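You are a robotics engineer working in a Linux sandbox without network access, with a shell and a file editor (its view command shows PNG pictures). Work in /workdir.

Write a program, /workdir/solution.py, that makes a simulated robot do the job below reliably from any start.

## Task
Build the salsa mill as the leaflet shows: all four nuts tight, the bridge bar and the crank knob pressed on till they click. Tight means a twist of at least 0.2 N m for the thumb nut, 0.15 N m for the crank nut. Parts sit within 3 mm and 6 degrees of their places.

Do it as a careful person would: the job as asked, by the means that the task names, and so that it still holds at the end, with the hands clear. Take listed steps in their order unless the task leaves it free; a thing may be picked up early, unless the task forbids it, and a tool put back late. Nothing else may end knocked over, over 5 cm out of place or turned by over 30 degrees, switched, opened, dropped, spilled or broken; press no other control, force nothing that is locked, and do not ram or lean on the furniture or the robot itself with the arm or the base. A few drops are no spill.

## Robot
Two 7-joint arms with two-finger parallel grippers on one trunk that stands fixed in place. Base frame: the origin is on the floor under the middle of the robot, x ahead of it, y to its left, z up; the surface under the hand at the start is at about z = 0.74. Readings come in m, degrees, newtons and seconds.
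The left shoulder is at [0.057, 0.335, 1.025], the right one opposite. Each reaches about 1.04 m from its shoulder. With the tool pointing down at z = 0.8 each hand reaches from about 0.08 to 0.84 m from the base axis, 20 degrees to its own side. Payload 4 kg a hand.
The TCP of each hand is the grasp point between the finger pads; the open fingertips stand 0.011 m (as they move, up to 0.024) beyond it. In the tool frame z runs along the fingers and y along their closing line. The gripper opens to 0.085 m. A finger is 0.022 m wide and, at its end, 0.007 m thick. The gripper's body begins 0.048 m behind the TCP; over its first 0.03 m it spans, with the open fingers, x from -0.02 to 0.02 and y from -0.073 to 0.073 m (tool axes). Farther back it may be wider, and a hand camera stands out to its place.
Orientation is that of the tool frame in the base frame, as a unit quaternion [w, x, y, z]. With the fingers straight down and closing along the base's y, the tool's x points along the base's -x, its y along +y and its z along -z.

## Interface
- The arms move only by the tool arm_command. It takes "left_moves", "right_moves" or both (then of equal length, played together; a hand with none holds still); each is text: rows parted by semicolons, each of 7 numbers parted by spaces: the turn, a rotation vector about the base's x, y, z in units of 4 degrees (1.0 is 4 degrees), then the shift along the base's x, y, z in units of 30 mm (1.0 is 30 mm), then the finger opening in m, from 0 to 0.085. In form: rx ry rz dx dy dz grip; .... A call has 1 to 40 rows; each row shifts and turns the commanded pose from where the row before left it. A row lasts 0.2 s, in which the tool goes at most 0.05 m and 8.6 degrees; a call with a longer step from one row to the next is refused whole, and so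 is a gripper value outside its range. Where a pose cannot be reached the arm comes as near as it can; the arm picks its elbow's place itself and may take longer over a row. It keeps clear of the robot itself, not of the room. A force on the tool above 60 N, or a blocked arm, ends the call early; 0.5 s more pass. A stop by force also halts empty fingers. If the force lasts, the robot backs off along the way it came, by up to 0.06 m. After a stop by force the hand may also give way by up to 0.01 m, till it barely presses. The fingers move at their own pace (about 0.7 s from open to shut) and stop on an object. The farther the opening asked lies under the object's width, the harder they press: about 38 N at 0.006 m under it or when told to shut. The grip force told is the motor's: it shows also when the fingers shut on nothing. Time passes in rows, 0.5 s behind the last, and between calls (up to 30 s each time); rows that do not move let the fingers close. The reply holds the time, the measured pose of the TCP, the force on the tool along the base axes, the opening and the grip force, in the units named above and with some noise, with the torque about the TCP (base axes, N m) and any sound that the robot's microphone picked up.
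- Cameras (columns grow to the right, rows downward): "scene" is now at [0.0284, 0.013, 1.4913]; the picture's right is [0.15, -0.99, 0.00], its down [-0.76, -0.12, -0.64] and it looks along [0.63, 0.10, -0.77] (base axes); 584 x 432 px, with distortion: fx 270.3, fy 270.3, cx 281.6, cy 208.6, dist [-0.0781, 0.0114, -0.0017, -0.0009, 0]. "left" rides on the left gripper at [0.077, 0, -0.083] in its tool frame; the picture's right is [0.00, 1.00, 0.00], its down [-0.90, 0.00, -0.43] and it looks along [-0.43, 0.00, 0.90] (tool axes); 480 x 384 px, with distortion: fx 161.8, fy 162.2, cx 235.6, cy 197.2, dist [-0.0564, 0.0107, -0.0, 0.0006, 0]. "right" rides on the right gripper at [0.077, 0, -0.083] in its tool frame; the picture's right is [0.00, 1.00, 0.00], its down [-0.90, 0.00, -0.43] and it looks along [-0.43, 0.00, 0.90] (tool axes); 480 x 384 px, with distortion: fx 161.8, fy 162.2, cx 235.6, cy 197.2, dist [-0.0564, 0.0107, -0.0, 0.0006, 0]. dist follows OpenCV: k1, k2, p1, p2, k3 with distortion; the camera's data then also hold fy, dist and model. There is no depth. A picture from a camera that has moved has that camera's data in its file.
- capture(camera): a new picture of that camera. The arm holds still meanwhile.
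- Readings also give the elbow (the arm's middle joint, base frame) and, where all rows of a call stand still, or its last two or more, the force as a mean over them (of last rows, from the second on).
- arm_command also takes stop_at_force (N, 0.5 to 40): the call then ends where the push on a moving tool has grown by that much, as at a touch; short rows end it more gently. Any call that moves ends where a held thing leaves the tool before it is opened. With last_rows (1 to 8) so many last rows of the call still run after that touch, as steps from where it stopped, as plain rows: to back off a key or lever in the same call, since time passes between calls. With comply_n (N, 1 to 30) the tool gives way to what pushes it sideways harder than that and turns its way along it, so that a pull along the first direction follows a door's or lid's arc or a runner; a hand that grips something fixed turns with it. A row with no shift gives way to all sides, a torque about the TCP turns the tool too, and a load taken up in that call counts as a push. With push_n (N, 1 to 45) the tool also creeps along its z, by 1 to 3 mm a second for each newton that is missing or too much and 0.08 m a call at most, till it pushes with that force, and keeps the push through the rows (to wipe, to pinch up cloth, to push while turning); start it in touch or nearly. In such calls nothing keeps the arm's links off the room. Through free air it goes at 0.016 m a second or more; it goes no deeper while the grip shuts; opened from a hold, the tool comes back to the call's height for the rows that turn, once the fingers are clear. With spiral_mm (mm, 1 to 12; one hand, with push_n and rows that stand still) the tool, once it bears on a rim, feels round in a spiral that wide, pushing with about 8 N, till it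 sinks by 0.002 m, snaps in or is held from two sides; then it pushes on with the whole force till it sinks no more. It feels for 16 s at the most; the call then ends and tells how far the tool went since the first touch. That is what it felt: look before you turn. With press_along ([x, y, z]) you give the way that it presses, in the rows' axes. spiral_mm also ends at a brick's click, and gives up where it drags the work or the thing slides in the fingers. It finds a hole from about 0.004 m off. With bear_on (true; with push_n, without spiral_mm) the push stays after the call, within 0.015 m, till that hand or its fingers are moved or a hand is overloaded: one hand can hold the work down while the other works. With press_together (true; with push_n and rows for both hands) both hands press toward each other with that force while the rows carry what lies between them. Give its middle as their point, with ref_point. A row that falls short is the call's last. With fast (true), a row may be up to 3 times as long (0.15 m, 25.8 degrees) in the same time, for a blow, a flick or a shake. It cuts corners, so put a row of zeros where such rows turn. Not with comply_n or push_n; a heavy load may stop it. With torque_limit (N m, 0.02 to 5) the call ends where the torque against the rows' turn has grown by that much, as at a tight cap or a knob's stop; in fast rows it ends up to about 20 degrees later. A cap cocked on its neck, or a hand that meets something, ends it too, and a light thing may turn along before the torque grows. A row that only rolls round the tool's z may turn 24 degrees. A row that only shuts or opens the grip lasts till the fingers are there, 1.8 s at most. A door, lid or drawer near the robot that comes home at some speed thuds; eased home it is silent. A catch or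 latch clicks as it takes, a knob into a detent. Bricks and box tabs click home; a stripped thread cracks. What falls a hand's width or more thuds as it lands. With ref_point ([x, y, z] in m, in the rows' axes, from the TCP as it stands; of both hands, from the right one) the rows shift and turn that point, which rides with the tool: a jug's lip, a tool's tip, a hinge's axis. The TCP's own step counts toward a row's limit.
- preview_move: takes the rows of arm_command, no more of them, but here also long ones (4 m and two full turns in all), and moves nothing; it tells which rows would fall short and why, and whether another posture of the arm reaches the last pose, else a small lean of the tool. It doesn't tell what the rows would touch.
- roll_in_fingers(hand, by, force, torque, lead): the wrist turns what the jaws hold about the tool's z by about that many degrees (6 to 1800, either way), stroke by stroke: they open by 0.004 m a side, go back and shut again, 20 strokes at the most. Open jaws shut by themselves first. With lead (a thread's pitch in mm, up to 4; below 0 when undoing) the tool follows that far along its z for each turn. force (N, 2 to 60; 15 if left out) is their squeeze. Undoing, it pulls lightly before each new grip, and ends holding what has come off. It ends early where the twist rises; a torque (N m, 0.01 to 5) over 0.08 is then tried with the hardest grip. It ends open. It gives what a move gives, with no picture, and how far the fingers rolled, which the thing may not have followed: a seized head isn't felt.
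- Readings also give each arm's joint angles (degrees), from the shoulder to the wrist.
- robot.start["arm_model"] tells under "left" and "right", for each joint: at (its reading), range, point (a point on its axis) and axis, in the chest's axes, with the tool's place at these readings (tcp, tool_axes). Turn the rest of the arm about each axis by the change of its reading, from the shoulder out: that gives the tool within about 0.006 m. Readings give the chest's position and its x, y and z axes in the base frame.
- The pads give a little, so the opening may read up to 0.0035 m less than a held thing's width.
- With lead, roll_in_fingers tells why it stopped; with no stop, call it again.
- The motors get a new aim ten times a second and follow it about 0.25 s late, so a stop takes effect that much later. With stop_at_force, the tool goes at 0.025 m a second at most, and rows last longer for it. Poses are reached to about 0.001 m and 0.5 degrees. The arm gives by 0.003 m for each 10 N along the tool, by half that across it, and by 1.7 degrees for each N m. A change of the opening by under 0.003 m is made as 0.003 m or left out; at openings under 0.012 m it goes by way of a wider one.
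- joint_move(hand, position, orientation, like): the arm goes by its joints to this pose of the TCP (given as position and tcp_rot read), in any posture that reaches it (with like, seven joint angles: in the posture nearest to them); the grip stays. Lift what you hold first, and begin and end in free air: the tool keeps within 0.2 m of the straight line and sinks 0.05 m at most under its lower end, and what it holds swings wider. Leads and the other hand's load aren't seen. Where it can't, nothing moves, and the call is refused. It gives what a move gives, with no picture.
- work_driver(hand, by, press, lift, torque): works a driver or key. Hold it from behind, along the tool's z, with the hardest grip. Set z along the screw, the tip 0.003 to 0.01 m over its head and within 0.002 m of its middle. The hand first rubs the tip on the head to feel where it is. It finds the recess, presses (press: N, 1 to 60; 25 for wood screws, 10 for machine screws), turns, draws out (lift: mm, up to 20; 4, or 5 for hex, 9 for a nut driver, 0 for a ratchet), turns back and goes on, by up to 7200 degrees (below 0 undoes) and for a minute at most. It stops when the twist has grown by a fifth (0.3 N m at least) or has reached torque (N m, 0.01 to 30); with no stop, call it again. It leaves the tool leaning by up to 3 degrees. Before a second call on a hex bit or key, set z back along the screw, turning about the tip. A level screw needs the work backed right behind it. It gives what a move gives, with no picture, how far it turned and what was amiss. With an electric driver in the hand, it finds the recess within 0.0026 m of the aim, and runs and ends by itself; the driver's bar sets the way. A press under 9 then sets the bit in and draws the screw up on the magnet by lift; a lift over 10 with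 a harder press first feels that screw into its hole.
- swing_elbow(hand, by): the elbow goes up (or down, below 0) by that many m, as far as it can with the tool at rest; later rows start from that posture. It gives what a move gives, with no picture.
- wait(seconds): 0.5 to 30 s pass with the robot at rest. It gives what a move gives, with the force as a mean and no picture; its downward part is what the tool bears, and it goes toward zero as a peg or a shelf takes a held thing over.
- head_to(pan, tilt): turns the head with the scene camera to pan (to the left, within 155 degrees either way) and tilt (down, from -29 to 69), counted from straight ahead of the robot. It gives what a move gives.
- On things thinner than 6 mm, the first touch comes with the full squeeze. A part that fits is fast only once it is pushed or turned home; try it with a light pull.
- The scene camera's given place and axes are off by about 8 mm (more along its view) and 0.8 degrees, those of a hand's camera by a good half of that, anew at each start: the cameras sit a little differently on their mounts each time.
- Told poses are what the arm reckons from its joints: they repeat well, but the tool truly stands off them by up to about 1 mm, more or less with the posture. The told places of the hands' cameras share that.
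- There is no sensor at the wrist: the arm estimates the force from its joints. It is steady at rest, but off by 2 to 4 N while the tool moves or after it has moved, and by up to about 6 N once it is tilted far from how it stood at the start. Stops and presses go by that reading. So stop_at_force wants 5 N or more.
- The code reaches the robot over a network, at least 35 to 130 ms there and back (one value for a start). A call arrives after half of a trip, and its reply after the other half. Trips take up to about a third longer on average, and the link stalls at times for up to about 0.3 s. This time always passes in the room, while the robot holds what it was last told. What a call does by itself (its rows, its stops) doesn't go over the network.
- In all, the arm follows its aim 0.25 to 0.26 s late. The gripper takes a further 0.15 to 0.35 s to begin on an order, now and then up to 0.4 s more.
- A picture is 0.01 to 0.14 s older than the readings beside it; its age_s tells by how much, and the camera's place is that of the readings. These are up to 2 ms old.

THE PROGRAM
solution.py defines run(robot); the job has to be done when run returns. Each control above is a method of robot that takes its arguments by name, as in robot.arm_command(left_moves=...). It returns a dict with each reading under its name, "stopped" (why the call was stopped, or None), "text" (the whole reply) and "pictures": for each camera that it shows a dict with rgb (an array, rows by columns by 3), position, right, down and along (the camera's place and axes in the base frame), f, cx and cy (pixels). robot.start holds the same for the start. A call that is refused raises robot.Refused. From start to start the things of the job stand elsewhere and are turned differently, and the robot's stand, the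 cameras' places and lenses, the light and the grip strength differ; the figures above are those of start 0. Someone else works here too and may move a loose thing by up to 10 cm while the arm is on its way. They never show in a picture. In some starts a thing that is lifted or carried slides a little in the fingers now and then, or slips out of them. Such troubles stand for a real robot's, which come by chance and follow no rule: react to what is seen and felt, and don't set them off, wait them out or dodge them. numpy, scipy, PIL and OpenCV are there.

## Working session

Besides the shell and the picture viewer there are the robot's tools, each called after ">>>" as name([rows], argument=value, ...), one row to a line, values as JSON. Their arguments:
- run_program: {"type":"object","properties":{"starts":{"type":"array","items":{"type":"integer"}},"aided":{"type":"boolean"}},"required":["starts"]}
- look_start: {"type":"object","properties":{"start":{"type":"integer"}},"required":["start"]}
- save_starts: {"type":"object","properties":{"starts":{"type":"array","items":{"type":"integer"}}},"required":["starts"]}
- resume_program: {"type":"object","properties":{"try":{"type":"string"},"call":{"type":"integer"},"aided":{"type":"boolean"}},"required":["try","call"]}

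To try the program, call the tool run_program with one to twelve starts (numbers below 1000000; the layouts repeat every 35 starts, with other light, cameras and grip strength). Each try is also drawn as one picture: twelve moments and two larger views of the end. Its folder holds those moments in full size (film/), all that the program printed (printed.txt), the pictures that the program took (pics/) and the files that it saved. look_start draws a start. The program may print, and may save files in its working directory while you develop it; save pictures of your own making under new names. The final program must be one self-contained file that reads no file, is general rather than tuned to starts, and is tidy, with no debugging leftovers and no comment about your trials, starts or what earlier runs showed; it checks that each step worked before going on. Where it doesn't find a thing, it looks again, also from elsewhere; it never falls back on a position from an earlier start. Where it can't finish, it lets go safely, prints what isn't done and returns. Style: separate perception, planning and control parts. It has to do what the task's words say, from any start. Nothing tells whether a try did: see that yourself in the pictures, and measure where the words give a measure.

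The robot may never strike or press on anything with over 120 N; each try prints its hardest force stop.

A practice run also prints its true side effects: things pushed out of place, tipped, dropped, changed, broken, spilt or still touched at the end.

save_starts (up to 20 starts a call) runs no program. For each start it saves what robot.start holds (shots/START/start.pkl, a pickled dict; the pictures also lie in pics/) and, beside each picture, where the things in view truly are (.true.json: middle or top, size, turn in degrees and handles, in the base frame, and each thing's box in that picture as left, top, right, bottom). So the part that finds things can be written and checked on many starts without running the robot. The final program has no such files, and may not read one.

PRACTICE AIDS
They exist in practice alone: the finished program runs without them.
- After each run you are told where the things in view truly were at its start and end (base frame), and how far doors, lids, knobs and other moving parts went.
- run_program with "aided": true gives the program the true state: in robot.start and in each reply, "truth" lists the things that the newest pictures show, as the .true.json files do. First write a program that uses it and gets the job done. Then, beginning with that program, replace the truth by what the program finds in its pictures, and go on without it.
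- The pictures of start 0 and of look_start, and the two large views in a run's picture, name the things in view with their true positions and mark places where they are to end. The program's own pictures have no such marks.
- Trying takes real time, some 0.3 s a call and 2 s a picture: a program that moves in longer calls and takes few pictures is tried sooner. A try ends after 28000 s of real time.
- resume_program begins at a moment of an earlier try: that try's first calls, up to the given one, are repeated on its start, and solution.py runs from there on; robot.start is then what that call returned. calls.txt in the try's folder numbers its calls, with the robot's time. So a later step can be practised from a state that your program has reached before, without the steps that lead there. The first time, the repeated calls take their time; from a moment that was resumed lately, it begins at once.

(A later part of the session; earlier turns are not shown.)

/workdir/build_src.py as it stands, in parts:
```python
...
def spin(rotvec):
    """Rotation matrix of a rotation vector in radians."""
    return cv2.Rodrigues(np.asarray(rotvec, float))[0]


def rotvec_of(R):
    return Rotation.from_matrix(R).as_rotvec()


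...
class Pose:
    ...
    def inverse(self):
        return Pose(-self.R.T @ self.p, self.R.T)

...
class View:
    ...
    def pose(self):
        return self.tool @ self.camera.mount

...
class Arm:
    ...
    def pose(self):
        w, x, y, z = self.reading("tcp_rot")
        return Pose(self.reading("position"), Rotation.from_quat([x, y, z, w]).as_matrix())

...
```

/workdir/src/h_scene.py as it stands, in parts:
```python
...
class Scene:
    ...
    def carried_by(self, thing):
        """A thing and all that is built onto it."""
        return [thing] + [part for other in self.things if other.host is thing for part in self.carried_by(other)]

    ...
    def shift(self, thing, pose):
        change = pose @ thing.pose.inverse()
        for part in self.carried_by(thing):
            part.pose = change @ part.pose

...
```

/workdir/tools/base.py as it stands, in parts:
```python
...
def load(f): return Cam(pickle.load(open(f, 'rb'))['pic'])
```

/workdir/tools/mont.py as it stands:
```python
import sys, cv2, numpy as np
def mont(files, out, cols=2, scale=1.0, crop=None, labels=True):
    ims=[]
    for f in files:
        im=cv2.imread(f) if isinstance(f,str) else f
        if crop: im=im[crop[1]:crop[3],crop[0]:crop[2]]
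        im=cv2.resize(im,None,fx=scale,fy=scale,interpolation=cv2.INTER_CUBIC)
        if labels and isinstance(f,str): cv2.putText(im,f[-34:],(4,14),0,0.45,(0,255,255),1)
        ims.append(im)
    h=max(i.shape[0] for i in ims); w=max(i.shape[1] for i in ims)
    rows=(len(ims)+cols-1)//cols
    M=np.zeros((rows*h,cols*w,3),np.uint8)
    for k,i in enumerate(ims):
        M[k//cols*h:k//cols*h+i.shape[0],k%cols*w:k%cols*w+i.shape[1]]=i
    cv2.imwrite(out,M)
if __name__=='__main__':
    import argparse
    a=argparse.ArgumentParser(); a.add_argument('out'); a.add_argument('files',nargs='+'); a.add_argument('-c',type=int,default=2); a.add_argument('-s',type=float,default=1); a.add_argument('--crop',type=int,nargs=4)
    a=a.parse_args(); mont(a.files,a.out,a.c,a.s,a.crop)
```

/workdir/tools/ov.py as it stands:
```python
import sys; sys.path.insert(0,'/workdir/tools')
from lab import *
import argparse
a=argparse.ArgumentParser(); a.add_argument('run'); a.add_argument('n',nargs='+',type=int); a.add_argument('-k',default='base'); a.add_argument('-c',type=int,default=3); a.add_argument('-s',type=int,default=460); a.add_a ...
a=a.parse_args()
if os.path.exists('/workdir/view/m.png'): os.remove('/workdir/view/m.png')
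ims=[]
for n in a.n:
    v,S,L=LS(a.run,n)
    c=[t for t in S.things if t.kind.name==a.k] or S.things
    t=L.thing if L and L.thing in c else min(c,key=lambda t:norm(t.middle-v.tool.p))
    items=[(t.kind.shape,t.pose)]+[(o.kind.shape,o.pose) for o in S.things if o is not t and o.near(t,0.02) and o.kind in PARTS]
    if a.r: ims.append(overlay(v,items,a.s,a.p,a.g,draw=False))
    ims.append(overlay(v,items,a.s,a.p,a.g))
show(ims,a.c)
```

```bash
cd /workdir; f=runs/017_start0/trace.txt; n=$(grep -n SETBACK $f | head -1 | cut -d: -f1); sed -n "$((n-22)),$((n+6))p" $f | grep -v ' wait' | cut -c1-330
```

```text
== #603 [1945/102] plan rotor left seat 6.5 lean [38, 44] open (21)
#605 t=1655 l arm_31  p=(522.3 -274.5 865.1) F=[-1.1, 2.9, 1.5] Tz=0.06 w=21.2 q=[44, 56, 5, 62, -48, 47, 57] 
#606 t=1658 l arm_12 stop=15 p=(522.0 -274.1 815.1) F=[-0.5, 3.6, 3.0] Tz=0.03 w=21.2 q=[42, 60, 2, 63, -50, 42, 61] 
#608 pic l
== #608 [1953/102] still there rotor 0.78 (1.2 0.9 -0.8) 0.5
#609 t=1661 l arm_5 stop=12 p=(523.5 -285.4 798.6) F=[-0.7, 2.8, 1.3] Tz=0.03 w=21.2 q=[44, 63, 4, 60, -50, 43, 60] 
#610 t=1662 l arm_4 stop=12 p=(523.1 -292.9 788.6) F=[-1.1, 2.9, 2.1] Tz=0.07 w=21.2 q=[44, 64, 4, 58, -50, 43, 60] 
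#611 t=1663 l arm_3 stop=12 p=(522.8 -297.4 782.9) F=[-1.1, 2.2, 1.6] Tz=0.07 w=21.2 q=[44, 65, 4, 58, -51, 42, 60] 
#612 t=1665 l arm_1  p=(522.8 -297.4 783.0) F=[-1.2, 2.2, 1.8] Tz=0.05 w=12.8 q=[44, 65, 4, 58, -51, 42, 61] 
#613 t=1667 l arm_10 stop=20 p=(522.4 -297.3 822.4) F=[-1.7, 2.2, 0.1] Tz=0.03 w=12.8 q=[45, 62, 5, 58, -49, 45, 57] 
#615 pic l
== #615 [1961/102] in hand rotor 0.8 6 (-0.7 -0.3 -0.6) [ 0.1 -0.6  0.3]
#616 t=1674 l arm_23  p=(532.3 71.1 1001.1) F=[0.4, -0.5, -2.9] Tz=-0.19 w=12.8 q=[75, 36, 39, 88, 25, 59, 85] 
#617 t=1676 l arm_8 stop=15 p=(532.7 73.0 969.6) F=[0.2, -1.1, -2.0] Tz=-0.03 w=12.8 q=[75, 39, 38, 90, 25, 56, 82] 
#618 t=1678 l arm_7 stop=20 p=(532.7 72.1 996.7) F=[0.2, 0.3, -2.9] Tz=-0.29 w=12.8 q=[75, 37, 39, 88, 24, 59, 85] 
#619 t=1679 l arm_4  p=(531.9 72.3 996.0) F=[1.0, -1.0, -2.2] Tz=-0.15 w=12.8 q=[75, 37, 39, 88, 24, 59, 85] 
#620 t=1681 l arm_7 stop=15 p=(531.7 71.3 970.2) F=[-0.5, -1.1, -1.9] Tz=-0.14 w=12.8 q=[75, 39, 38, 89, 24, 56, 83] 
#621 t=1683 l arm_7 stop=20 p=(531.7 71.3 996.0) F=[0.4, -0.4, -2.7] Tz=-0.18 w=12.8 q=[75, 37, 38, 87, 25, 60, 85] 
#622 t=1685 l arm_4  p=(532.7 71.6 996.7) F=[0.5, -1.3, -3.0] Tz=-0.13 w=12.8 q=[75, 37, 38, 87, 25, 60, 85] 
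#623 t=1687 l arm_7 stop=15 p=(531.3 71.8 969.5) F=[1.0, -0.3, -1.4] Tz=-0.01 w=12.8 q=[76, 39, 39, 90, 24, 55, 83] 
== #623 [1981/102] SETBACK the left hand did not get to where it was sent
#624 t=1689 l arm_10 stop=20 p=(531.8 71.9 1012.9) F=[-0.5, 0.6, -2.6] Tz=-0.32 w=12.8 q=[75, 35, 39, 87, 25, 61, 86] 
#625 t=1693 l arm_17  p=(537.2 358.3 885.6) F=[-1.7, -0.6, -0.4] Tz=-0.46 w=12.8 q=[43, 56, 48, 81, 3, 73, 69] 
#626 t=1696 l arm_10 stop=15 p=(538.5 357.9 842.6) F=[-1.1, -1.5, -0.8] Tz=-0.49 w=12.8 q=[42, 60, 46, 81, 2, 69, 67] 
#628 pic l
== #628 [1992/103] in hand rotor 0.66 6 (-0.2 0.6 -0.6) [-0.1 -0.9  1. ]
```

```bash
cd /workdir && cat src/k_reach.py src/l_room.py
```

```text
# ======================================================================================
# Planning: reach and paths
# ======================================================================================

def lean_and_yaw(R):
    """Splits a tool rotation into a lean from straight down (a rotation vector) and a yaw."""
    lean = shortest_turn(-UP, R[:, 2])
    return rotvec_of(lean), azimuth((lean.T @ R @ TOOL_DOWN)[:, 0])


def tool_rotation(yaw, lean=(0, 0, 0)):
    return spin(lean) @ turn(UP, yaw) @ TOOL_DOWN


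def lean_toward(direction, angle):
    """The lean that swings the fingers from straight down toward a level direction."""
    return unit(cross(-UP, direction)) * np.radians(angle)


def interpolate(start, end, count, extra_turns=0):
    """Poses from start (left out) to end, with lean and yaw changing evenly."""
    (lean_0, yaw_0), (lean_1, yaw_1) = lean_and_yaw(start.R), lean_and_yaw(end.R)
    yaw_change = wrap(yaw_1 - yaw_0) + 360 * extra_turns
    return [Pose(start.p + (end.p - start.p) * share,
                 tool_rotation(yaw_0 + yaw_change * share, lean_0 + (lean_1 - lean_0) * share))
            for share in np.arange(1, count + 1) / count]


class Reach:
    """A shoulder-elbow-wrist model of one arm with its elbow up, to judge poses before asking the robot."""

    def __init__(self, model, chest):
        points = chest.apply(model["point"])
        self.shoulder = points[1]
        self.upper, self.fore = norm(points[3] - points[1]), norm(points[5] - points[3])
        self.hand = norm(chest.apply(model["tcp"]) - points[5])
        self.roll_sense = np.sign(np.dot(model["axis"][6], model["tool_axes"][2]))
        self.longest = self.upper + self.fore - 6 * MM
        self.shortest = np.sqrt(self.upper ** 2 + self.fore ** 2
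                                + 2 * self.upper * self.fore * np.cos(np.radians(model["range"][3][1] - 4)))

    def posture(self, tool):
        """Span from shoulder to wrist, the elbow's place, and the wrist's twist, bend and roll."""
        wrist = tool.p - self.hand * tool.axis
        span = norm(wrist - self.shoulder)
        outward = (wrist - self.shoulder) / span
        along = min((self.upper ** 2 - self.fore ** 2 + span ** 2) / (2 * span), self.upper)
        elbow = (self.shoulder + outward * along
                 + unit(UP - outward * outward[2]) * np.sqrt(max(self.upper ** 2 - along ** 2, 0)))
        forearm, hinge = unit(wrist - elbow), unit(cross(UP, outward))
        wrist_hinge = unit(cross(forearm, tool.axis))
        twist = np.degrees(np.arctan2(cross(hinge, wrist_hinge) @ forearm, hinge @ wrist_hinge))
        roll = np.degrees(np.arctan2(cross(-wrist_hinge, tool.R[:, 1]) @ tool.axis, -wrist_hinge @ tool.R[:, 1]))
        return span, elbow, twist, angle_between(forearm, tool.axis), roll

    def strain(self, tool):
        """0 for an easy pose, more near the arm's limits, inf beyond them."""
        span, _, twist, bend, roll = self.posture(tool)
        if not (self.shortest < span < self.longest and 10 < bend < 110 and abs(twist) < 125 and abs(roll) < 160):
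            return np.inf
        excess = np.array([(span - self.longest + 0.035) / 0.025, (self.shortest + 0.04 - span) / 0.03,
                           (30 - bend) / 15, (bend - 95) / 15, (abs(twist) - 70) / 40, (abs(roll) - 125) / 25])
        return float((np.maximum(excess, 0) ** 2).sum())

    def route(self, start, roll, waypoints, step, turn_step):
        """Dense poses through the waypoints, turning the way round that keeps the last joint in its range."""
        poses = []
        for end in waypoints:
            options = []
            for extra in (0, -1, 1) if turn_between(start, end) > 20 or norm(end.p - start.p) > 0.15 else (0,):
                samples = [start] + interpolate(start, end, 12, extra)
                rolls = roll + np.cumsum(wrap(np.diff([self.posture(pose)[4] for pose in samples])))
                swept = sum(turn_between(a, b) for a, b in zip(samples, samples[1:]))
                options.append((20 * max(abs(rolls[-1]) - 170, 0) + swept, swept, extra, rolls[-1]))
            _, swept, extra, roll = min(options)
            count = max(1, int(np.ceil(max(norm(end.p - start.p) / step, swept / turn_step))))
            poses += interpolate(start, end, count, extra)
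            start = end
        return poses


class HandModel:
    """The hand's boxes at one opening, laid out for quick tests."""

    def __init__(self, opening):
        boxes = hand_boxes(opening)
        self.axes = np.hstack([box.pose.R for box in boxes])
        self.offsets = np.concatenate([box.pose.p @ box.pose.R for box in boxes])
        self.halves = np.concatenate([box.half for box in boxes])
        self.skin = np.vstack([box.surface(4 * MM if box.half.min() < 4 * MM else 20 * MM) for box in boxes])

    def gap(self, points):
        """The least distance to points given in the tool's frame; below 0 if one is inside."""
        points = points[(np.abs(points[:, 0] - 0.02) < 0.09) & (np.abs(points[:, 1]) < 0.09) & (points[:, 2] < 0.035)]
        beyond = (np.abs(points @ self.axes - self.offsets) - self.halves).reshape(len(points), len(self.halves) // 3, 3)
        return (norm(np.maximum(beyond, 0), axis=2) + np.minimum(beyond.max(2), 0)).min(initial=0.01)


@functools.cache
def hand_model(opening_mm):
    return HandModel(opening_mm * MM)


def hand_at(opening):
    return hand_model(round(opening / MM))


class Room:
    """All that stands in a hand's way, as points and as a map of heights."""

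    CELL = 5 * MM
    LOW, SIZE = np.array([0.0, -1.0]), (260, 400)

    def __init__(self, things):
        self.boards, clouds = [thing for thing in things if thing.kind.tone == "wood"], [np.zeros((0, 3))]
        for thing in things:
            cloud = thing.cloud
            if thing.kind is LEAFLET:
                cloud = np.vstack([cloud + thing.pose.R[:, 1] * side for side in (-0.04, 0.04)])
            clouds.append(cloud[cloud[:, 2] > BOARD_Z + MM] if thing in self.boards else cloud)
        self.cloud = np.vstack(clouds)
        self.places = self.LOW + (np.stack(np.indices(self.SIZE), axis=-1) + 0.5) * self.CELL
        self.floor = np.full(self.SIZE, TABLE_Z)
        for board in self.boards:
            slab = board.kind.shape.bodies[0]
            offsets = (self.places - board.pose.apply(slab.pose.p)[:2]) @ board.pose.R[:2, :2]
            self.floor[(np.abs(offsets) < slab.half[:2]).all(2)] = BOARD_Z
        self.tops = self.floor.copy()
        np.maximum.at(self.tops, self.cells(self.cloud), self.cloud[:, 2])
        self.safe_tops = ndimage.maximum_filter(self.tops, 7) + 0.018

    def cells(self, points):
        return tuple(np.clip((points[:, :2] - self.LOW) // self.CELL, 0, np.array(self.SIZE) - 1).astype(int).T)

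    def lift_needed(self, tool, body):
        """How far the tool must rise for points that ride with it to pass well over everything."""
        points = tool.apply(body)
        return (self.safe_tops[self.cells(points)] - points[:, 2]).max()

    def gap(self, tool, opening, cloud):
        """The least distance between the hand and the table, the boards and a cloud of points."""
        hand = hand_at(opening)
        gaps = [hand.gap(tool.local(cloud))]
        skin = tool.apply(hand.skin)
        low = skin[skin[:, 2] < BOARD_Z + 0.008]
        if len(low):
            gaps.append(2 * (low[:, 2].min() - TABLE_Z - MM))
            gaps += [2 * (board.kind.shape.bodies[0].distance(board.pose.local(low)).min() - MM) for board in self.boards]
        return min(gaps)

    def around(self, point):
        return self.cloud[norm(self.cloud - point, axis=1) < 0.36]

    def free_radius(self):
        """Per cell, how far it is to the nearest thing or board's edge."""
        level = ndimage.maximum_filter(self.tops, 3) == ndimage.minimum_filter(self.floor, 3)
        return ndimage.distance_transform_edt(level) * self.CELL
```

```bash
cd /workdir && ls runs/017_start0 | head; sed -n '615,623p' runs/017_start0/calls.txt | cut -c1-260; for s in 1 3 4; do f=runs/017_start$s/trace.txt; n=$(grep -n 'SETBACK.*did not get' $f | head -1 | cut -d: -f1); echo "--- $s"; sed -n "$((n-9)),$((n))p" $f | grep -v ' wait' | cut -c1-230; done
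```

```text
calls.txt
film
film.png
pics
printed.txt
solution.py
trace.txt
v
615 1668.3 s capture
616 1673.7 s arm_command
617 1675.9 s arm_command
618 1677.9 s arm_command
619 1679.3 s arm_command
620 1681.3 s arm_command
621 1683.3 s arm_command
622 1684.7 s arm_command
623 1686.7 s arm_command
--- 1
== #620 [1955/81] in hand rotor 0.74 6 (-0.4 -0.2 -0.7) [ 0.1  0.2 -0.2]
#621 t=1670 r arm_21  p=(565.7 57.7 1000.7) F=[-0.3, 0.2, -0.1] Tz=-0.09 w=12.7 q=[42, 51, 18, 37, -14, 94, -50] 
#622 t=1672 r arm_9 stop=15 p=(565.8 58.8 961.7) F=[0.1, 0.9, 0.0] Tz=0.15 w=12.7 q=[44, 51, 18, 43, -14, 88, -49] 
#623 t=1674 r arm_7 stop=20 p=(565.7 58.5 987.0) F=[-0.5, 0.8, -1.4] Tz=-0.03 w=12.7 q=[43, 51, 18, 39, -14, 92, -50] 
#624 t=1676 r arm_4  p=(566.0 58.4 986.9) F=[-0.4, 0.7, -1.1] Tz=-0.07 w=12.7 q=[43, 51, 18, 39, -14, 92, -50] 
#625 t=1678 r arm_7 stop=15 p=(565.1 58.4 961.9) F=[-0.1, 1.2, -0.4] Tz=0.11 w=12.7 q=[43, 51, 18, 44, -14, 87, -50] 
#626 t=1680 r arm_7 stop=20 p=(566.0 58.0 987.4) F=[-0.4, 0.7, 0.1] Tz=0.05 w=12.7 q=[43, 51, 18, 39, -14, 92, -50] 
#627 t=1681 r arm_4  p=(564.9 59.1 986.8) F=[-0.4, 0.3, 0.3] Tz=0.1 w=12.7 q=[43, 51, 18, 39, -14, 92, -50] 
#628 t=1683 r arm_7 stop=15 p=(565.9 58.4 961.9) F=[0.3, 1.4, 0.3] Tz=0.0 w=12.7 q=[44, 51, 20, 43, -15, 88, -49] 
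== #628 [1972/82] SETBACK the right hand did not get to where it was sent
--- 3
#670 t=1789 l arm_4 stop=20 p=(573.3 15.5 984.7) F=[1.8, -1.1, -0.4] Tz=-0.19 w=85.3 q=[45, 46, 34, 54, -24, 86, -78] 
#671 t=1793 l arm_12  p=(574.8 16.1 984.2) F=[1.4, 0.6, 0.2] Tz=-0.11 w=25.9 q=[40, 44, 21, 53, -15, 85, -25] 
#672 t=1795 l arm_7 stop=15 p=(574.5 15.8 955.9) F=[0.9, -0.4, 0.8] Tz=0.01 w=25.9 q=[40, 45, 21, 57, -15, 80, -25] 
#673 t=1797 l arm_7 stop=20 p=(575.1 15.9 984.5) F=[2.0, 0.1, 0.3] Tz=-0.24 w=25.9 q=[40, 44, 21, 53, -14, 85, -25] 
#674 t=1798 l arm_4  p=(573.9 15.8 984.5) F=[2.6, 0.1, 0.4] Tz=-0.14 w=25.9 q=[40, 44, 21, 54, -14, 85, -25] 
#675 t=1800 l arm_7 stop=15 p=(574.3 16.7 956.7) F=[1.8, 1.0, 0.7] Tz=0.1 w=25.9 q=[41, 45, 22, 57, -16, 80, -24] 
#676 t=1802 l arm_7 stop=20 p=(574.8 16.9 984.9) F=[1.5, 0.7, -0.2] Tz=-0.28 w=25.9 q=[40, 44, 22, 54, -15, 85, -25] 
#677 t=1804 l arm_4  p=(574.4 16.6 983.6) F=[1.2, 0.3, 0.6] Tz=-0.17 w=25.9 q=[40, 44, 22, 54, -15, 85, -25] 
#678 t=1806 l arm_7 stop=15 p=(574.5 15.9 956.7) F=[1.3, -0.4, -0.8] Tz=0.06 w=25.9 q=[40, 45, 22, 56, -16, 81, -24] 
== #678 [2029/83] SETBACK the left hand did not get to where it was sent
--- 4
== #725 [2083/141] plan bar left seat 1.1 lean [1, 0] open (40)
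#727 t=1851 l arm_28  p=(518.5 147.3 982.0) F=[-3.3, -1.2, -1.9] Tz=-0.17 w=40.0 q=[38, 30, 27, 81, -14, 73, -100] 
#728 t=1853 l arm_4 stop=15 p=(519.6 147.2 966.2) F=[-3.3, -0.6, -2.7] Tz=-0.03 w=40.0 q=[38, 31, 26, 83, -14, 71, -99] 
#729 t=1854 l arm_5 stop=20 p=(519.8 147.5 981.8) F=[-2.5, -1.3, -1.7] Tz=-0.07 w=40.0 q=[38, 30, 27, 81, -14, 73, -100] 
#730 t=1856 l arm_4  p=(519.7 147.1 981.5) F=[-2.0, -0.9, -1.2] Tz=-0.29 w=40.0 q=[38, 30, 27, 81, -13, 74, -100] 
#731 t=1857 l arm_4 stop=15 p=(519.8 145.9 966.8) F=[-2.3, -0.5, -0.1] Tz=-0.14 w=40.0 q=[38, 31, 26, 82, -14, 71, -100] 
#732 t=1858 l arm_4 stop=20 p=(520.1 146.4 981.8) F=[-2.1, -0.5, -1.7] Tz=-0.31 w=40.0 q=[38, 30, 27, 80, -13, 74, -100] 
#733 t=1860 l arm_4  p=(519.4 146.7 980.7) F=[-2.1, -1.1, -1.1] Tz=-0.24 w=40.0 q=[38, 30, 27, 81, -14, 73, -100] 
#734 t=1861 l arm_4 stop=15 p=(519.6 147.6 966.7) F=[-2.5, -1.0, -2.6] Tz=-0.11 w=40.0 q=[38, 31, 26, 83, -14, 71, -99] 
== #734 [2094/141] SETBACK the left hand did not get to where it was sent
```

```bash
cd /workdir && python3 - <<'E'
import pickle,glob,numpy as np
for s in (0,1,3,4,5,6,7,9,11):
    fs=sorted(glob.glob(f'runs/017_start{s}/v/*.pkl')); out=[]
    for f in fs[len(fs)//3::max(len(fs)//14,1)]:
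        d=pickle.load(open(f,'rb')); out.append(f[-8:-4]+':%.0e'%max(abs(np.linalg.det(t[2])-1) for t in d['things']))
    print(s,' '.join(out))
E
```

```text
0 0284:2e-09 0348:2e-08 0415:6e-07 0486:2e-05 0559:6e-04 0639:5e-03 0723:5e-03 0818:5e-03 0905:5e-03 0989:5e-03
1 0291:5e-10 0352:8e-09 0419:3e-07 0490:8e-06 0564:3e-04 0644:6e-03 0732:6e-03 0833:6e-03 0924:6e-03 1012:6e-03
3 0237:6e-12 0291:1e-10 0345:4e-10 0396:3e-09 0455:5e-08 0519:2e-06 0585:3e-05 0642:1e-03 0730:3e-01 0820:1e+00
4 0249:2e-11 0316:6e-10 0379:2e-08 0445:3e-07 0513:3e-05 0571:1e-04 0642:4e-04 0708:4e-03 0782:8e-01 0849:8e-01
5 0242:6e-12 0297:4e-11 0360:7e-10 0419:1e-08 0480:4e-07 0541:1e-06 0599:4e-05 0656:1e-03 0716:4e-02 0787:5e-01
6 0403:4e-10 0494:3e-08 0596:5e-06 0682:2e-03 0794:1e-02 0895:3e-02 0985:2e+00 1077:2e+00 1179:2e+00 1252:2e+00
7 0202:3e-11 0245:3e-10 0290:1e-09 0331:8e-09 0384:1e-07 0437:1e-06 0491:2e-05 0537:1e-04 0582:3e-03 0630:4e-02
9 0210:3e-13 0257:5e-13 0305:4e-12 0361:7e-11 0417:1e-09 0478:2e-08 0525:8e-07 0585:3e-05 0634:9e-04 0687:9e-04
11 0215:3e-13 0264:1e-12 0320:2e-11 0378:3e-10 0439:5e-09 0493:1e-07 0546:5e-06 0602:6e-05 0667:8e-04 0732:7e-02
```

```bash
cd /workdir && python3 - <<'E'
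p='src/h_scene.py'; s=open(p).read()
s=s.replace("""        change = pose @ thing.pose.inverse()
        for part in self.carried_by(thing):""","""        change = pose @ thing.pose.inverse()
        change.R = spin(rotvec_of(change.R))
        for part in self.carried_by(thing):""")
open(p,'w').write(s)
E
f=runs/017_start11/trace.txt; n=$(grep -n 'plan spring' $f | head -1 | cut -d: -f1); tail -n +$n $f | grep -E "^==|roll|push|heard" | sed -E 's/ q=\[[^]]*\]//; s/ \[[0-9]+\/[0-9]+\]//' | cut -c1-210 | head -90
```

```text
== #542 plan spring right seat 1.1 lean [15, 15] open (34)
== #546 still there spring 0.74 (-0.1 0.0 -0.4) 1.4
== #553 in hand spring 0.73 6 (-0.3 -0.4 -0.9) [ 1.8 -1.6  0.1]
== #556 in hand spring 0.7 6 (0.3 -0.5 -1.6) [-0.6 -0.4  0. ]
== #556   mill 0.7 (0.0 1.3 -2.1) 0.0 (543.2 101.7 739.0)
== #556   part rotor 0.72 (-0.0 0.2 -0.0) 0.0 0.0
== #559 lowered False (-0.2 0.6 -3.0)
== #561 in hand spring 0.65 6 (0.7 -0.3 -2.9) [ 1.8  2.4 -0. ]
== #561 before release (0.6 0.9 -5.5) 2.9
== #571   mill 0.64 (-0.2 -1.2 2.2) -0.1 (543.0 100.6 741.2)
== #571   part rotor 0.66 (-0.1 0.5 0.0) 0.6 0.0
== #571 sits spring 0.65 (-1.1 -1.4 -2.5) 2.8 [(0.62, '(-1 1 3)'), (0.57, '(-0 -0 9)'), (0.5, '(-1 1 16)')]
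== #571 inspected spring (543 98 884) off (-1.1 -1.4 -2.5) 2.7 0.94
== #580 find bar 1 [(0.79, '(344 -128 766)', 4)] 1
== #580 inspected bar (344 -128 762) off (-199.6 -229.0 -147.5) 4.5 96.48
== #582 plan bar left seat 1.3 lean [16, 15] open (40)
== #587 still there bar 0.91 (-0.4 -1.5 1.7) 0.8
== #594 in hand bar 0.9 6 (0.5 0.0 0.8) [ 1.8  0.4 -0.2]
== #597 in hand bar 0.89 6 (0.1 -0.0 0.0) [1.1 0.1 0. ]
== #597   mill 0.76 (0.9 -0.2 -0.3) 0.1 (543.8 100.4 740.9)
== #597   part hopper 0.81 (-0.1 0.0 0.0) -0.3 0.0
== #597   part rotor 0.0 (0.0 0.0 0.0) 0.0 0.0
== #600 lowered False (1.1 -0.6 0.4)
== #602 in hand bar 0.88 6 (0.0 -0.2 -0.0) [-0.5 -0.2 -0.1]
== #602 before release (1.1 -0.9 0.4) 0.6
== #611   mill 0.69 (-0.3 0.4 0.4) -0.0 (543.5 100.8 741.3)
== #611   part hopper 0.76 (0.1 0.2 0.0) -0.1 0.0
== #611   part rotor 0.65 (-0.2 0.2 0.0) -0.4 0.0
== #611 sits bar 0.78 (-0.1 -0.6 0.2) 3.6 [(0.79, '(-0 -1 -0)'), (0.79, '(-0 -1 0)'), (0.46, '(2 2 16)')]
== #611 inspected bar (544 100 910) off (-0.1 -0.6 0.2) 3.6 0.74
#622 t=1683 l arm_2  p=(543.2 69.6 940.0) F=[-7.7, 3.0, 22.8] Tz=-0.04 w=0.0 ['heard: snap']
== #631 find crank 1 [(0.75, '(341 -283 780)', 0)] 1
== #631 inspected crank (341 -251 764) off (-203.7 -350.9 -158.8) 0.0 124.48
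== #631 plan crank right seat 2.5 lean [15, 15] open (36)
== #636 still there crank 0.81 (-0.6 1.2 -0.1) 0.7
== #643 in hand crank 0.71 6 (-0.4 -0.8 0.8) [ 0.8 -0.8 -0.5]
== #646 in hand crank 0.72 6 (-0.2 0.3 0.3) [-0.   0.4  0.2]
== #646   mill 0.66 (-0.5 0.2 -2.4) 0.3 (543.0 100.9 738.9)
== #646   part rotor 0.0 (0.0 0.0 0.0) 0.0 0.0
== #649 lowered True (0.7 -0.2 9.5)
#650 t=1732 r arm_3 push=10 spir=3.0 pres=[0, 0, -1] p=(545.5 65.2 942.4) F=[1.1, -1.4, 0.0] Tz=0.02 w=22.0 ['the right tool went since the first touch: [-0.0004, 0.0007, -0.0097]', 'stopped in row 3 (right han
== #650 spiral (0.3 0.7 -0.3)
== #652 in hand crank 0.79 6 (0.0 0.5 -0.3) [ 0.  -0.6 -0.2]
== #652 before release (0.1 1.7 0.5) 2.1
== #662   mill 0.67 (0.9 -0.7 2.1) -0.3 (543.9 100.2 741.0)
== #662   part rotor 0.59 (-0.1 0.1 0.0) 0.2 0.0
== #662 sits crank 0.62 (-0.6 0.2 2.0) 6.4 [(0.6, '(-0 0 2)'), (0.6, '(2 -1 3)'), (0.44, '(5 -1 14)')]
== #662 inspected crank (544 100 924) off (-0.6 0.2 2.0) 6.0 1.0
== #670 find crank nut 19 [(0.49, '(502 -358 750)', 41), (0.48, '(502 -358 750)', 42)] 1
== #670 inspected crank nut (505 -355 744) off (-39.7 -454.4 -191.7) 41.3 141.46
== #670 plan crank nut right seat 6.4 lean [21, 30] open (32)
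== #674 still there crank nut 0.67 (-0.5 1.1 -0.4) 0.5
== #681 in hand crank nut 0.8 6 (-0.6 -0.0 0.2) [ 0.4 -0.7  0.2]
== #684 in hand crank nut 0.83 6 (0.0 0.2 0.9) [ 0.8  0.7 -0. ]
== #684   mill 0.74 (0.7 2.1 -0.9) 0.5 (544.7 102.3 740.2)
== #684   part rotor 0.5 (-0.3 -0.1 0.0) -0.1 0.0
== #684   part crank 0.79 (-0.0 0.2 -0.0) 0.2 1.6
== #687 lowered False (-0.5 0.2 1.2)
== #689 in hand crank nut 0.76 6 (0.0 -0.0 0.1) [-0.7  0.4  0. ]
== #689 before release (-0.5 0.4 1.3) 1.9
== #698   mill 0.66 (-0.5 -2.2 0.7) -0.2 (544.2 100.1 740.9)
== #698   part rotor 0.53 (-0.3 -0.5 -0.0) -0.2 0.0
== #698   part crank 0.64 (0.3 -0.0 -0.0) 0.0 2.7
== #698 sits crank nut 0.74 (0.7 0.2 2.9) 5.3 [(0.74, '(1 -0 3)'), (0.37, '(0 1 11)'), (0.35, '(2 2 23)')]
== #698 inspected crank nut (546 100 939) off (0.7 0.2 2.9) 3.5 0.95
== #702   mill 0.71 (-0.6 0.4 -0.2) 0.0 (543.6 100.6 740.7)
== #702   part rotor 0.59 (0.3 0.2 0.0) -0.4 0.0
== #702   part crank 0.85 (-0.3 -0.3 0.0) 0.2 3.5
#711 t=1904 l roll1 by=720 lead=1.0 torq=0.24 p=(545.0 101.3 958.1) F=[-1.1, 1.1, -0.7] Tz=-0.04 w=41.2 ['fingers rolled: 720.0', 'strokes: 5']
#713 t=1961 l roll1 by=720 lead=1.0 torq=0.24 p=(544.5 100.8 959.7) F=[-2.8, 1.1, -1.3] Tz=-0.15 w=41.2 ['fingers rolled: 720.0', 'strokes: 5']
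#715 t=2016 l roll1 by=720 lead=1.0 torq=0.24 p=(546.1 100.0 958.0) F=[-1.9, 1.4, -0.3] Tz=0.03 w=41.2 ['fingers rolled: 720.0', 'strokes: 5']
#717 t=2035 l roll1 by=720 lead=1.0 torq=0.24 p=(546.7 99.5 961.5) F=[-1.9, 1.0, -2.3] Tz=-0.02 w=41.2 ['fingers rolled: 21.0', 'strokes: 2', 'stopped: the twist at the wrist rose to the torque asked for']
== #728   mill 0.59 (0.3 -0.2 0.0) -0.2 (543.9 100.4 740.7)
== #728   part rotor 0.51 (1.3 0.8 -0.0) -2.1 0.0
== #728   part crank 0.36 (-0.7 0.3 0.0) 0.1 0.8
== #728 nut 0.72 (-2.4 0.4 3.2)
== #732   mill 0.62 (-0.3 0.2 0.1) 0.2 (543.6 100.6 740.7)
== #732   part rotor 0.62 (0.3 -0.0 0.0) -7.0 0.1
== #732   part crank 0.57 (-1.5 0.2 0.0) -1.2 3.4
#741 t=2091 l roll1 by=720 lead=1.0 torq=0.24 p=(545.6 101.4 958.6) F=[-1.2, 1.0, -1.7] Tz=-0.08 w=41.2 ['fingers rolled: 11.0', 'strokes: 2', 'stopped: the twist at the wrist rose to the torque asked for']
== #752   mill 0.57 (0.7 1.0 0.7) 0.0 (544.3 101.6 741.4)
== #752   part rotor 0.64 (-1.6 0.8 -0.0) 0.7 0.4
== #752   part crank 0.36 (0.5 0.7 -0.0) -0.9 5.4
== #752 nut 0.5 (-0.5 -0.0 9.0)
== #756   mill 0.64 (-0.4 -0.6 -0.6) -0.0 (543.9 101.0 740.8)
== #756   part rotor 0.63 (0.5 -0.0 -0.0) 0.7 1.1
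== #756   part crank 0.48 (0.1 -0.0 -0.0) -0.8 9.1
#765 t=2147 l roll1 by=720 lead=1.0 torq=0.24 p=(548.5 99.3 955.1) F=[-1.4, 0.7, 0.5] Tz=-0.06 w=41.6 ['fingers rolled: 2.0', 'strokes: 2', 'stopped: the twist at the wrist rose to the torque asked for']
== #776   mill 0.57 (0.1 0.5 1.0) -0.1 (544.0 101.5 741.8)
== #776   part rotor 0.42 (0.1 -0.6 -0.0) -3.6 3.4
```

```bash
cd /workdir && cat > tools/nt.sh <<'E'
#!/bin/bash
# notes around the k-th match: nt.sh RUN PATTERN before after [k] [all]
f=/workdir/runs/$1/trace.txt
if [ -n "$6" ]; then g='.'; else g='^==|roll|push|heard|preview|left the'; fi
grep -E "$g" $f | grep -v ' wait' | sed -E "s/ q=\[[^]]*\]//; s/ \[[0-9]+\/[0-9]+\]//; s/^== //; s/; the commanded pose now lies on the row's line, as far along as the tool got//; s/the force on the tool changed by as much as was asked/FORCE/; s/ \((left|right) hand\)//; s/ t=[0-9]+//; s/  +/ /g" > /tmp/nt.txt
n=$(grep -nE "$2" /tmp/nt.txt | sed -n "${5:-1}p" | cut -d: -f1)
a=$((n-$3)); [ $a -lt 1 ] && a=1
sed -n "${a},$((n+$4))p" /tmp/nt.txt | cut -c1-${W:-200}
E
chmod +x tools/nt.sh; echo --2; W=330 tools/nt.sh 017_start2 SETBACK 8 0; echo --1; tools/nt.sh 017_start1 SETBACK 24 0;  echo --3; tools/nt.sh 017_start3 SETBACK 12 0
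```

```text
--2
#206 lowered False (0.1 0.3 1.9)
#208 in hand leg 0.62 6 (-0.1 0.1 -0.4) [ 0. -0.9 0. ]
#208 before release (-0.8 -0.5 1.4) 0.9
#217 mill 0.58 (0.6 0.5 0.7) 0.3 (443.3 92.2 741.4)
#217 sits leg 0.67 (-0.6 -0.5 1.4) 0.2 [(0.68, '(-1 -0 2)'), (0.67, '(-0 -0 7)'), (0.59, '(-3 -2 15)')]
#217 inspected leg (490 156 763) off (-0.6 -0.5 1.4) 0.2 0.45
#223 find ring 8 [(0.52, '(626 472 766)', 180), (0.51, '(641 460 766)', 180)] 1
#223 inspected ring (630 462 774) off (186.6 369.6 -87.6) 180.0 126.16
#223 SETBACK no grasp is within reach
--1
#176 before release (0.2 -0.6 2.5) 0.7
#185 mill 0.7 (0.1 -0.2 0.4) -0.3 (565.4 58.3 739.0)
#185 sits leg 0.8 (-0.2 -0.1 1.4) 0.3 [(0.8, '(-0 -0 2)'), (0.8, '(-0 -0 3)'), (0.67, '(-2 -0 15)')]
#185 inspected leg (549 136 760) off (-0.2 -0.1 1.4) 0.3 0.42
#191 find leg 1 [(0.59, '(674 320 802)', 0)] 1
#191 inspected leg (674 320 752) off (167.7 315.2 -6.8) 0.0 102.02
#191 plan leg left seat 0.1 lean [0, 0] open (36)
#196 still there leg 0.75 (0.6 0.4 -0.1) 0.6
#203 in hand leg 0.72 6 (0.4 -0.2 -0.3) [-0.1 0.2 -0. ]
#206 in hand leg 0.74 6 (0.1 0.0 0.3) [ 0. -0. 0.]
#206 mill 0.79 (-0.2 0.2 0.1) 0.1 (565.2 58.5 739.1)
#209 lowered True (-0.3 -0.9 0.9)
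#211 in hand leg 0.61 6 (0.2 0.2 -5.6) [ 0.4 -3.4 0. ]
#211 before release (-4.5 -1.5 -4.6) 3.1
#215 in hand leg 0.73 6 (0.7 -0.2 6.5) [-0.2 2.2 0. ]
#215 mill 0.79 (-0.2 0.0 -0.0) -0.1 (565.0 58.5 739.1)
#218 lowered False (0.5 -0.9 1.5)
#220 in hand leg 0.59 6 (0.3 -0.1 -23.2) [-0.5 -5.6 -0. ]
#220 before release (-7.6 -2.2 -21.3) 5.8
#224 in hand leg 0.62 6 (0.2 -0.0 -0.3) [ 1.4 -1.1 0. ]
#224 mill 0.8 (-0.1 0.3 0.1) -0.3 (564.9 58.8 739.2)
#227 lowered True (0.0 -0.0 106.9)
#228 l arm_3 push=10 spir=3.0 pres=[0, 0, -1] p=(497.6 2.4 956.3) F=[-0.4, 0.0, -0.5] Tz=0.03 w=22.0 ['the left tool went since the first touch: [-0.002, -0.0024, -0.0282]', 'stopped in row 3: it sank
#228 spiral (-1.6 -2.3 78.6)
#228 SETBACK the leg does not go onto its seat
--3
#186 in hand leg 0.67 6 (0.1 0.1 -0.2) [ 0.3 2.9 -0. ]
#186 before release (2.7 3.3 1.4) 2.9
#190 in hand leg 0.71 6 (-0.0 -0.1 0.2) [-0.5 -2.8 -0. ]
#190 mill 0.71 (0.2 -0.0 0.0) 0.0 (573.3 16.4 739.6)
#193 lowered False (0.1 -0.1 1.6)
#195 in hand leg 0.66 6 (0.1 0.2 -0.1) [ 0.3 2.4 -0. ]
#195 before release (3.0 3.2 1.6) 2.9
#199 in hand leg 0.71 6 (-0.1 -0.2 0.2) [-0.5 -2.5 -0. ]
#199 mill 0.72 (-0.1 0.0 0.2) -0.0 (573.2 16.4 739.8)
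#202 lowered False (1.0 -0.5 1.6)
#204 in hand leg 0.65 6 (0.0 0.2 -0.1) [ 0.4 2.6 -0. ]
#204 before release (3.1 2.9 1.5) 2.6
#204 SETBACK the leg does not go onto its seat
```

```bash
cd /workdir && cat tools/lab.py | head -70; OMP_NUM_THREADS=1 python3 tools/ov.py 017_start1 206 211 220 -k leg -r -c 6 -s 300
```

```text
import sys, glob, pickle, os
sys.path.insert(0,'/workdir/tools')
_src=''.join(open(f).read() for f in sorted(glob.glob('/workdir/src/*.py')))
exec(compile(_src,'/workdir/build_src.py','exec')); open('/workdir/build_src.py','w').write(_src)
from mont import mont
VERB=[True]
def note(*a):
    if VERB[0]: print(*a)
def mm(v,d=0): return '('+' '.join(f'{x*1e3:.{d}f}' for x in np.ravel(v))+')'
np.set_printoptions(precision=4, suppress=True, linewidth=170)
def q2R(q): return Rotation.from_quat([q[1], q[2], q[3], q[0]]).as_matrix()
def overlay(view,items,size=460,pad=1.12,gain=1.15,draw=True,centre=None,half=None,label=None):
    if centre is None:
        uv=np.vstack([view.project(p.apply(s.cloud)) for s,p in items[:1]]); uv=uv[uv[:,0]>-500]
        if not len(uv): uv=np.array([[0,0],[480,384]])
        centre=(uv.min(0)+uv.max(0))/2; half=min(max((uv.max(0)-uv.min(0)).max()/2*pad+3,12),260)
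    k=size/2/half
    M=np.array([[k,0,size/2-k*centre[0]],[0,k,size/2-k*centre[1]]])
    im=cv2.convertScaleAbs(cv2.warpAffine(view.rgb[:,:,::-1],M,(size,size),flags=cv2.INTER_CUBIC),alpha=gain)
    for s,p in (items if draw else []):
        P,_,_,o=s.edges(p.local(view.pose.p)); P=p.apply(P); ok=view.shows(P,[(a,b) for a,b in items if b is not p])
        for q,oo in zip(view.project(P[ok])@M[:,:2].T+M[:,2],o[ok]):
            cv2.circle(im,(int(q[0]*8),int(q[1]*8)),8,(0,255,0) if oo else (255,200,0),-1,cv2.LINE_AA,3)
    cv2.putText(im,label or getattr(view,'name',''),(4,16),0,0.55,(255,0,255),2)
    return im
def fit_circle(views,shape,pose,r,z,at=(0,0),fixz=False):
    out=[]
    for blur in (1.5,1.0,0.6,0.5):
        A=[];O=[];S=[]
        class C:
            middle=np.zeros(3)
            def edges(s,eye):
                P,o=Lathe([(0,0),(1,0),(0,1)],at).ring(r*MM,z*MM,1*MM)
                ok=shape.first_hit(eye,P-eye)>1-0.003/np.linalg.norm(eye-P,axis=1)
                return P[ok],np.cross(UP,o)[ok],o[ok],np.ones(ok.sum(),bool)
        e=Edges(C(),pose,views,2.5*blur+1)
        if e.count<10: return '(-)'
        o=pose.local(e.points)-[at[0]*MM,at[1]*MM,0]; o[:,2]=0; o=unit(o)@pose.R.T
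        J=np.c_[(e.motion[:,:3]*o).sum(1),e.motion[:,:3]@pose.axis]*MM; x=np.zeros(2)
        for it in range(8):
            w=e.strengths*np.exp(-0.5*((e.offsets-(J@x)[:,None])/blur)**2); w/=w.sum(1,keepdims=True)+0.25
            x=np.linalg.solve((J*w.sum(1)[:,None]).T@J+np.diag([1e-3,1e6 if fixz else 1e-1]),J.T@(w*e.offsets).sum(1))
        r+=x[0]; z+=x[1]
    return f'({r:.1f},{z:.1f}|{w.sum(1).mean():.2f})'
def mkview(q,cam=None):
    if cam is None:
        cam=Camera()
        if q.get('mount'): cam.mount=Pose(*q['mount'])
        if q.get('grey') is not None: cam.grey=q['grey']
    v=View(q['pic'],cam,q['tcp'],q['w']); v.truth=q.get('truth'); v.arm=q['hand']; return v
def LV(run,n):
    v=mkview(pickle.load(open(glob.glob(f'/workdir/runs/{run}*/v/{n:04d}.pkl')[0],'rb'))); v.name=f'{run[:3]}:{n}'; return v
def raw(v,s=1.0,gain=1.15):
    im=cv2.convertScaleAbs(cv2.resize(v.rgb[:,:,::-1],None,fx=s,fy=s,interpolation=cv2.INTER_CUBIC),alpha=gain); cv2.putText(im,getattr(v,'name',''),(4,16),0,0.55,(255,0,255),2); return im
def show(ims,cols=3,out='m'):
    mont(ims,f'/workdir/view/{out}.png',cols)
NAMES={'mill base':'base','catch bowl':'bowl','mill leg':'leg','carrier ring':'ring','hopper':'hopper','sieve disc':'sieve','paddle rotor':'rotor','coil spring':'spring','crank arm':'crank','thumb nut':'thumb nut','bridge bar':'bar','crank nut':'crank nut','crank knob':'knob'}
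def data(s):
    D=pickle.load(open('/workdir/tools/data.pkl','rb'))[s]; V=[]; C={h:Camera() for h in ('left','right')}
    for f in sorted(glob.glob(f"/workdir/runs/{D['run']}/v/*.pkl")):
        q=pickle.load(open(f,'rb'))
        if q['hand']!='scene':
            v=mkview(q,C[q['hand']]); v.name=f"{s}:{int(f[-8:-4])}"; V.append(v)
    for h in C: C[h].mount=Pose(*D[h]); C[h].grey=table_grey([v for v in V if v.arm==h])
    return V,[dict(t,kind=NAMES[t['name']]) for t in D['truth'] if t['name'] in NAMES]
def survey_only(V):
    return [v for h in ('left','right') for v in [v for v in V if v.arm==h][:-5]]
STARTS=[0,1,2,3,4,5,6,7,11,13,14,15,16,17,18,19]
def tpose(t):
    off={'ring':(0,-.011),'crank':(-.032,0)}.get(t['kind'],(0,0))
```

View /workdir/view/m.png

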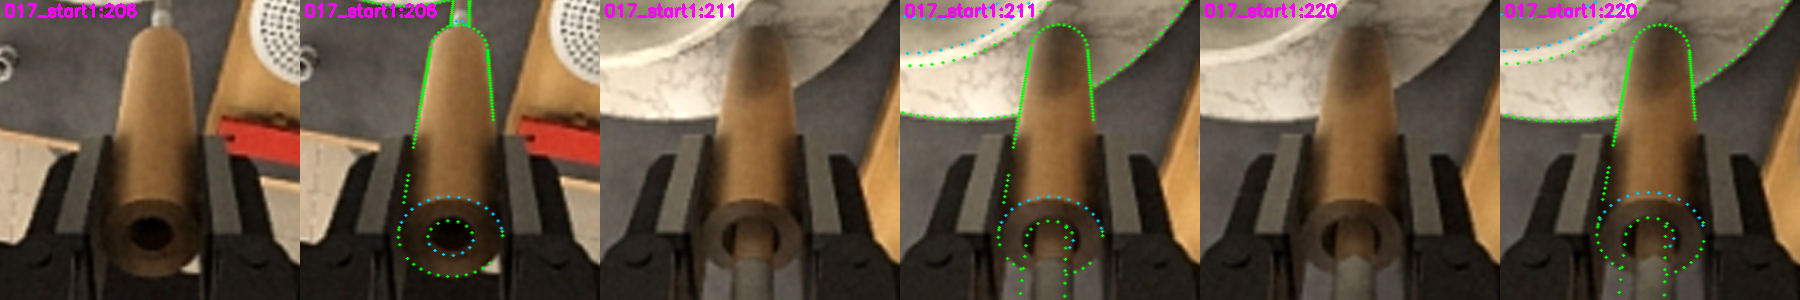

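```bash
cd /workdir && grep -E "find ring|board ring" runs/017_start2/trace.txt | cut -c1-200 | head -5; ls runs/017_start2/v | tr '\n' ' ' | cut -c1-400; OMP_NUM_THREADS=1 python3 tools/ov.py 017_start2 220 223 -k ring -r -c 4 -s 420
```

```text
== #57 [140/17] find ring 3 [(0.62, '(641 460 773)', 0), (0.62, '(641 460 773)', 0)] 1
== #57 [141/17] board ring 0.51 0 (632 462 764) -98
== #223 [494/50] find ring 8 [(0.52, '(626 472 766)', 180), (0.51, '(641 460 766)', 180)] 1
== #229 [505/51] find ring 2 [(0.52, '(623 454 765)', 180), (0.52, '(626 472 765)', 180)] 1
== #235 [522/62] find ring 11 [(0.49, '(626 472 766)', 180), (0.49, '(626 472 766)', 180)] 1
0005.pkl 0008.pkl 0011.pkl 0014.pkl 0017.pkl 0020.pkl 0023.pkl 0026.pkl 0029.pkl 0033.pkl 0036.pkl 0039.pkl 0042.pkl 0045.pkl 0048.pkl 0051.pkl 0054.pkl 0057.pkl 0061.pkl 0064.pkl 0067.pkl 0071.pkl 0074.pkl 0078.pkl 0085.pkl 0089.pkl 0094.pkl 0099.pkl 0103.pkl 0106.pkl 0109.pkl 0114.pkl 0121.pkl 0124.pkl 0129.pkl 0133.pkl 0139.pkl 0144.pkl 0147.pkl 0150.pkl 0153.pkl 0158.pkl 0165.pkl 0168.pkl 0173
```

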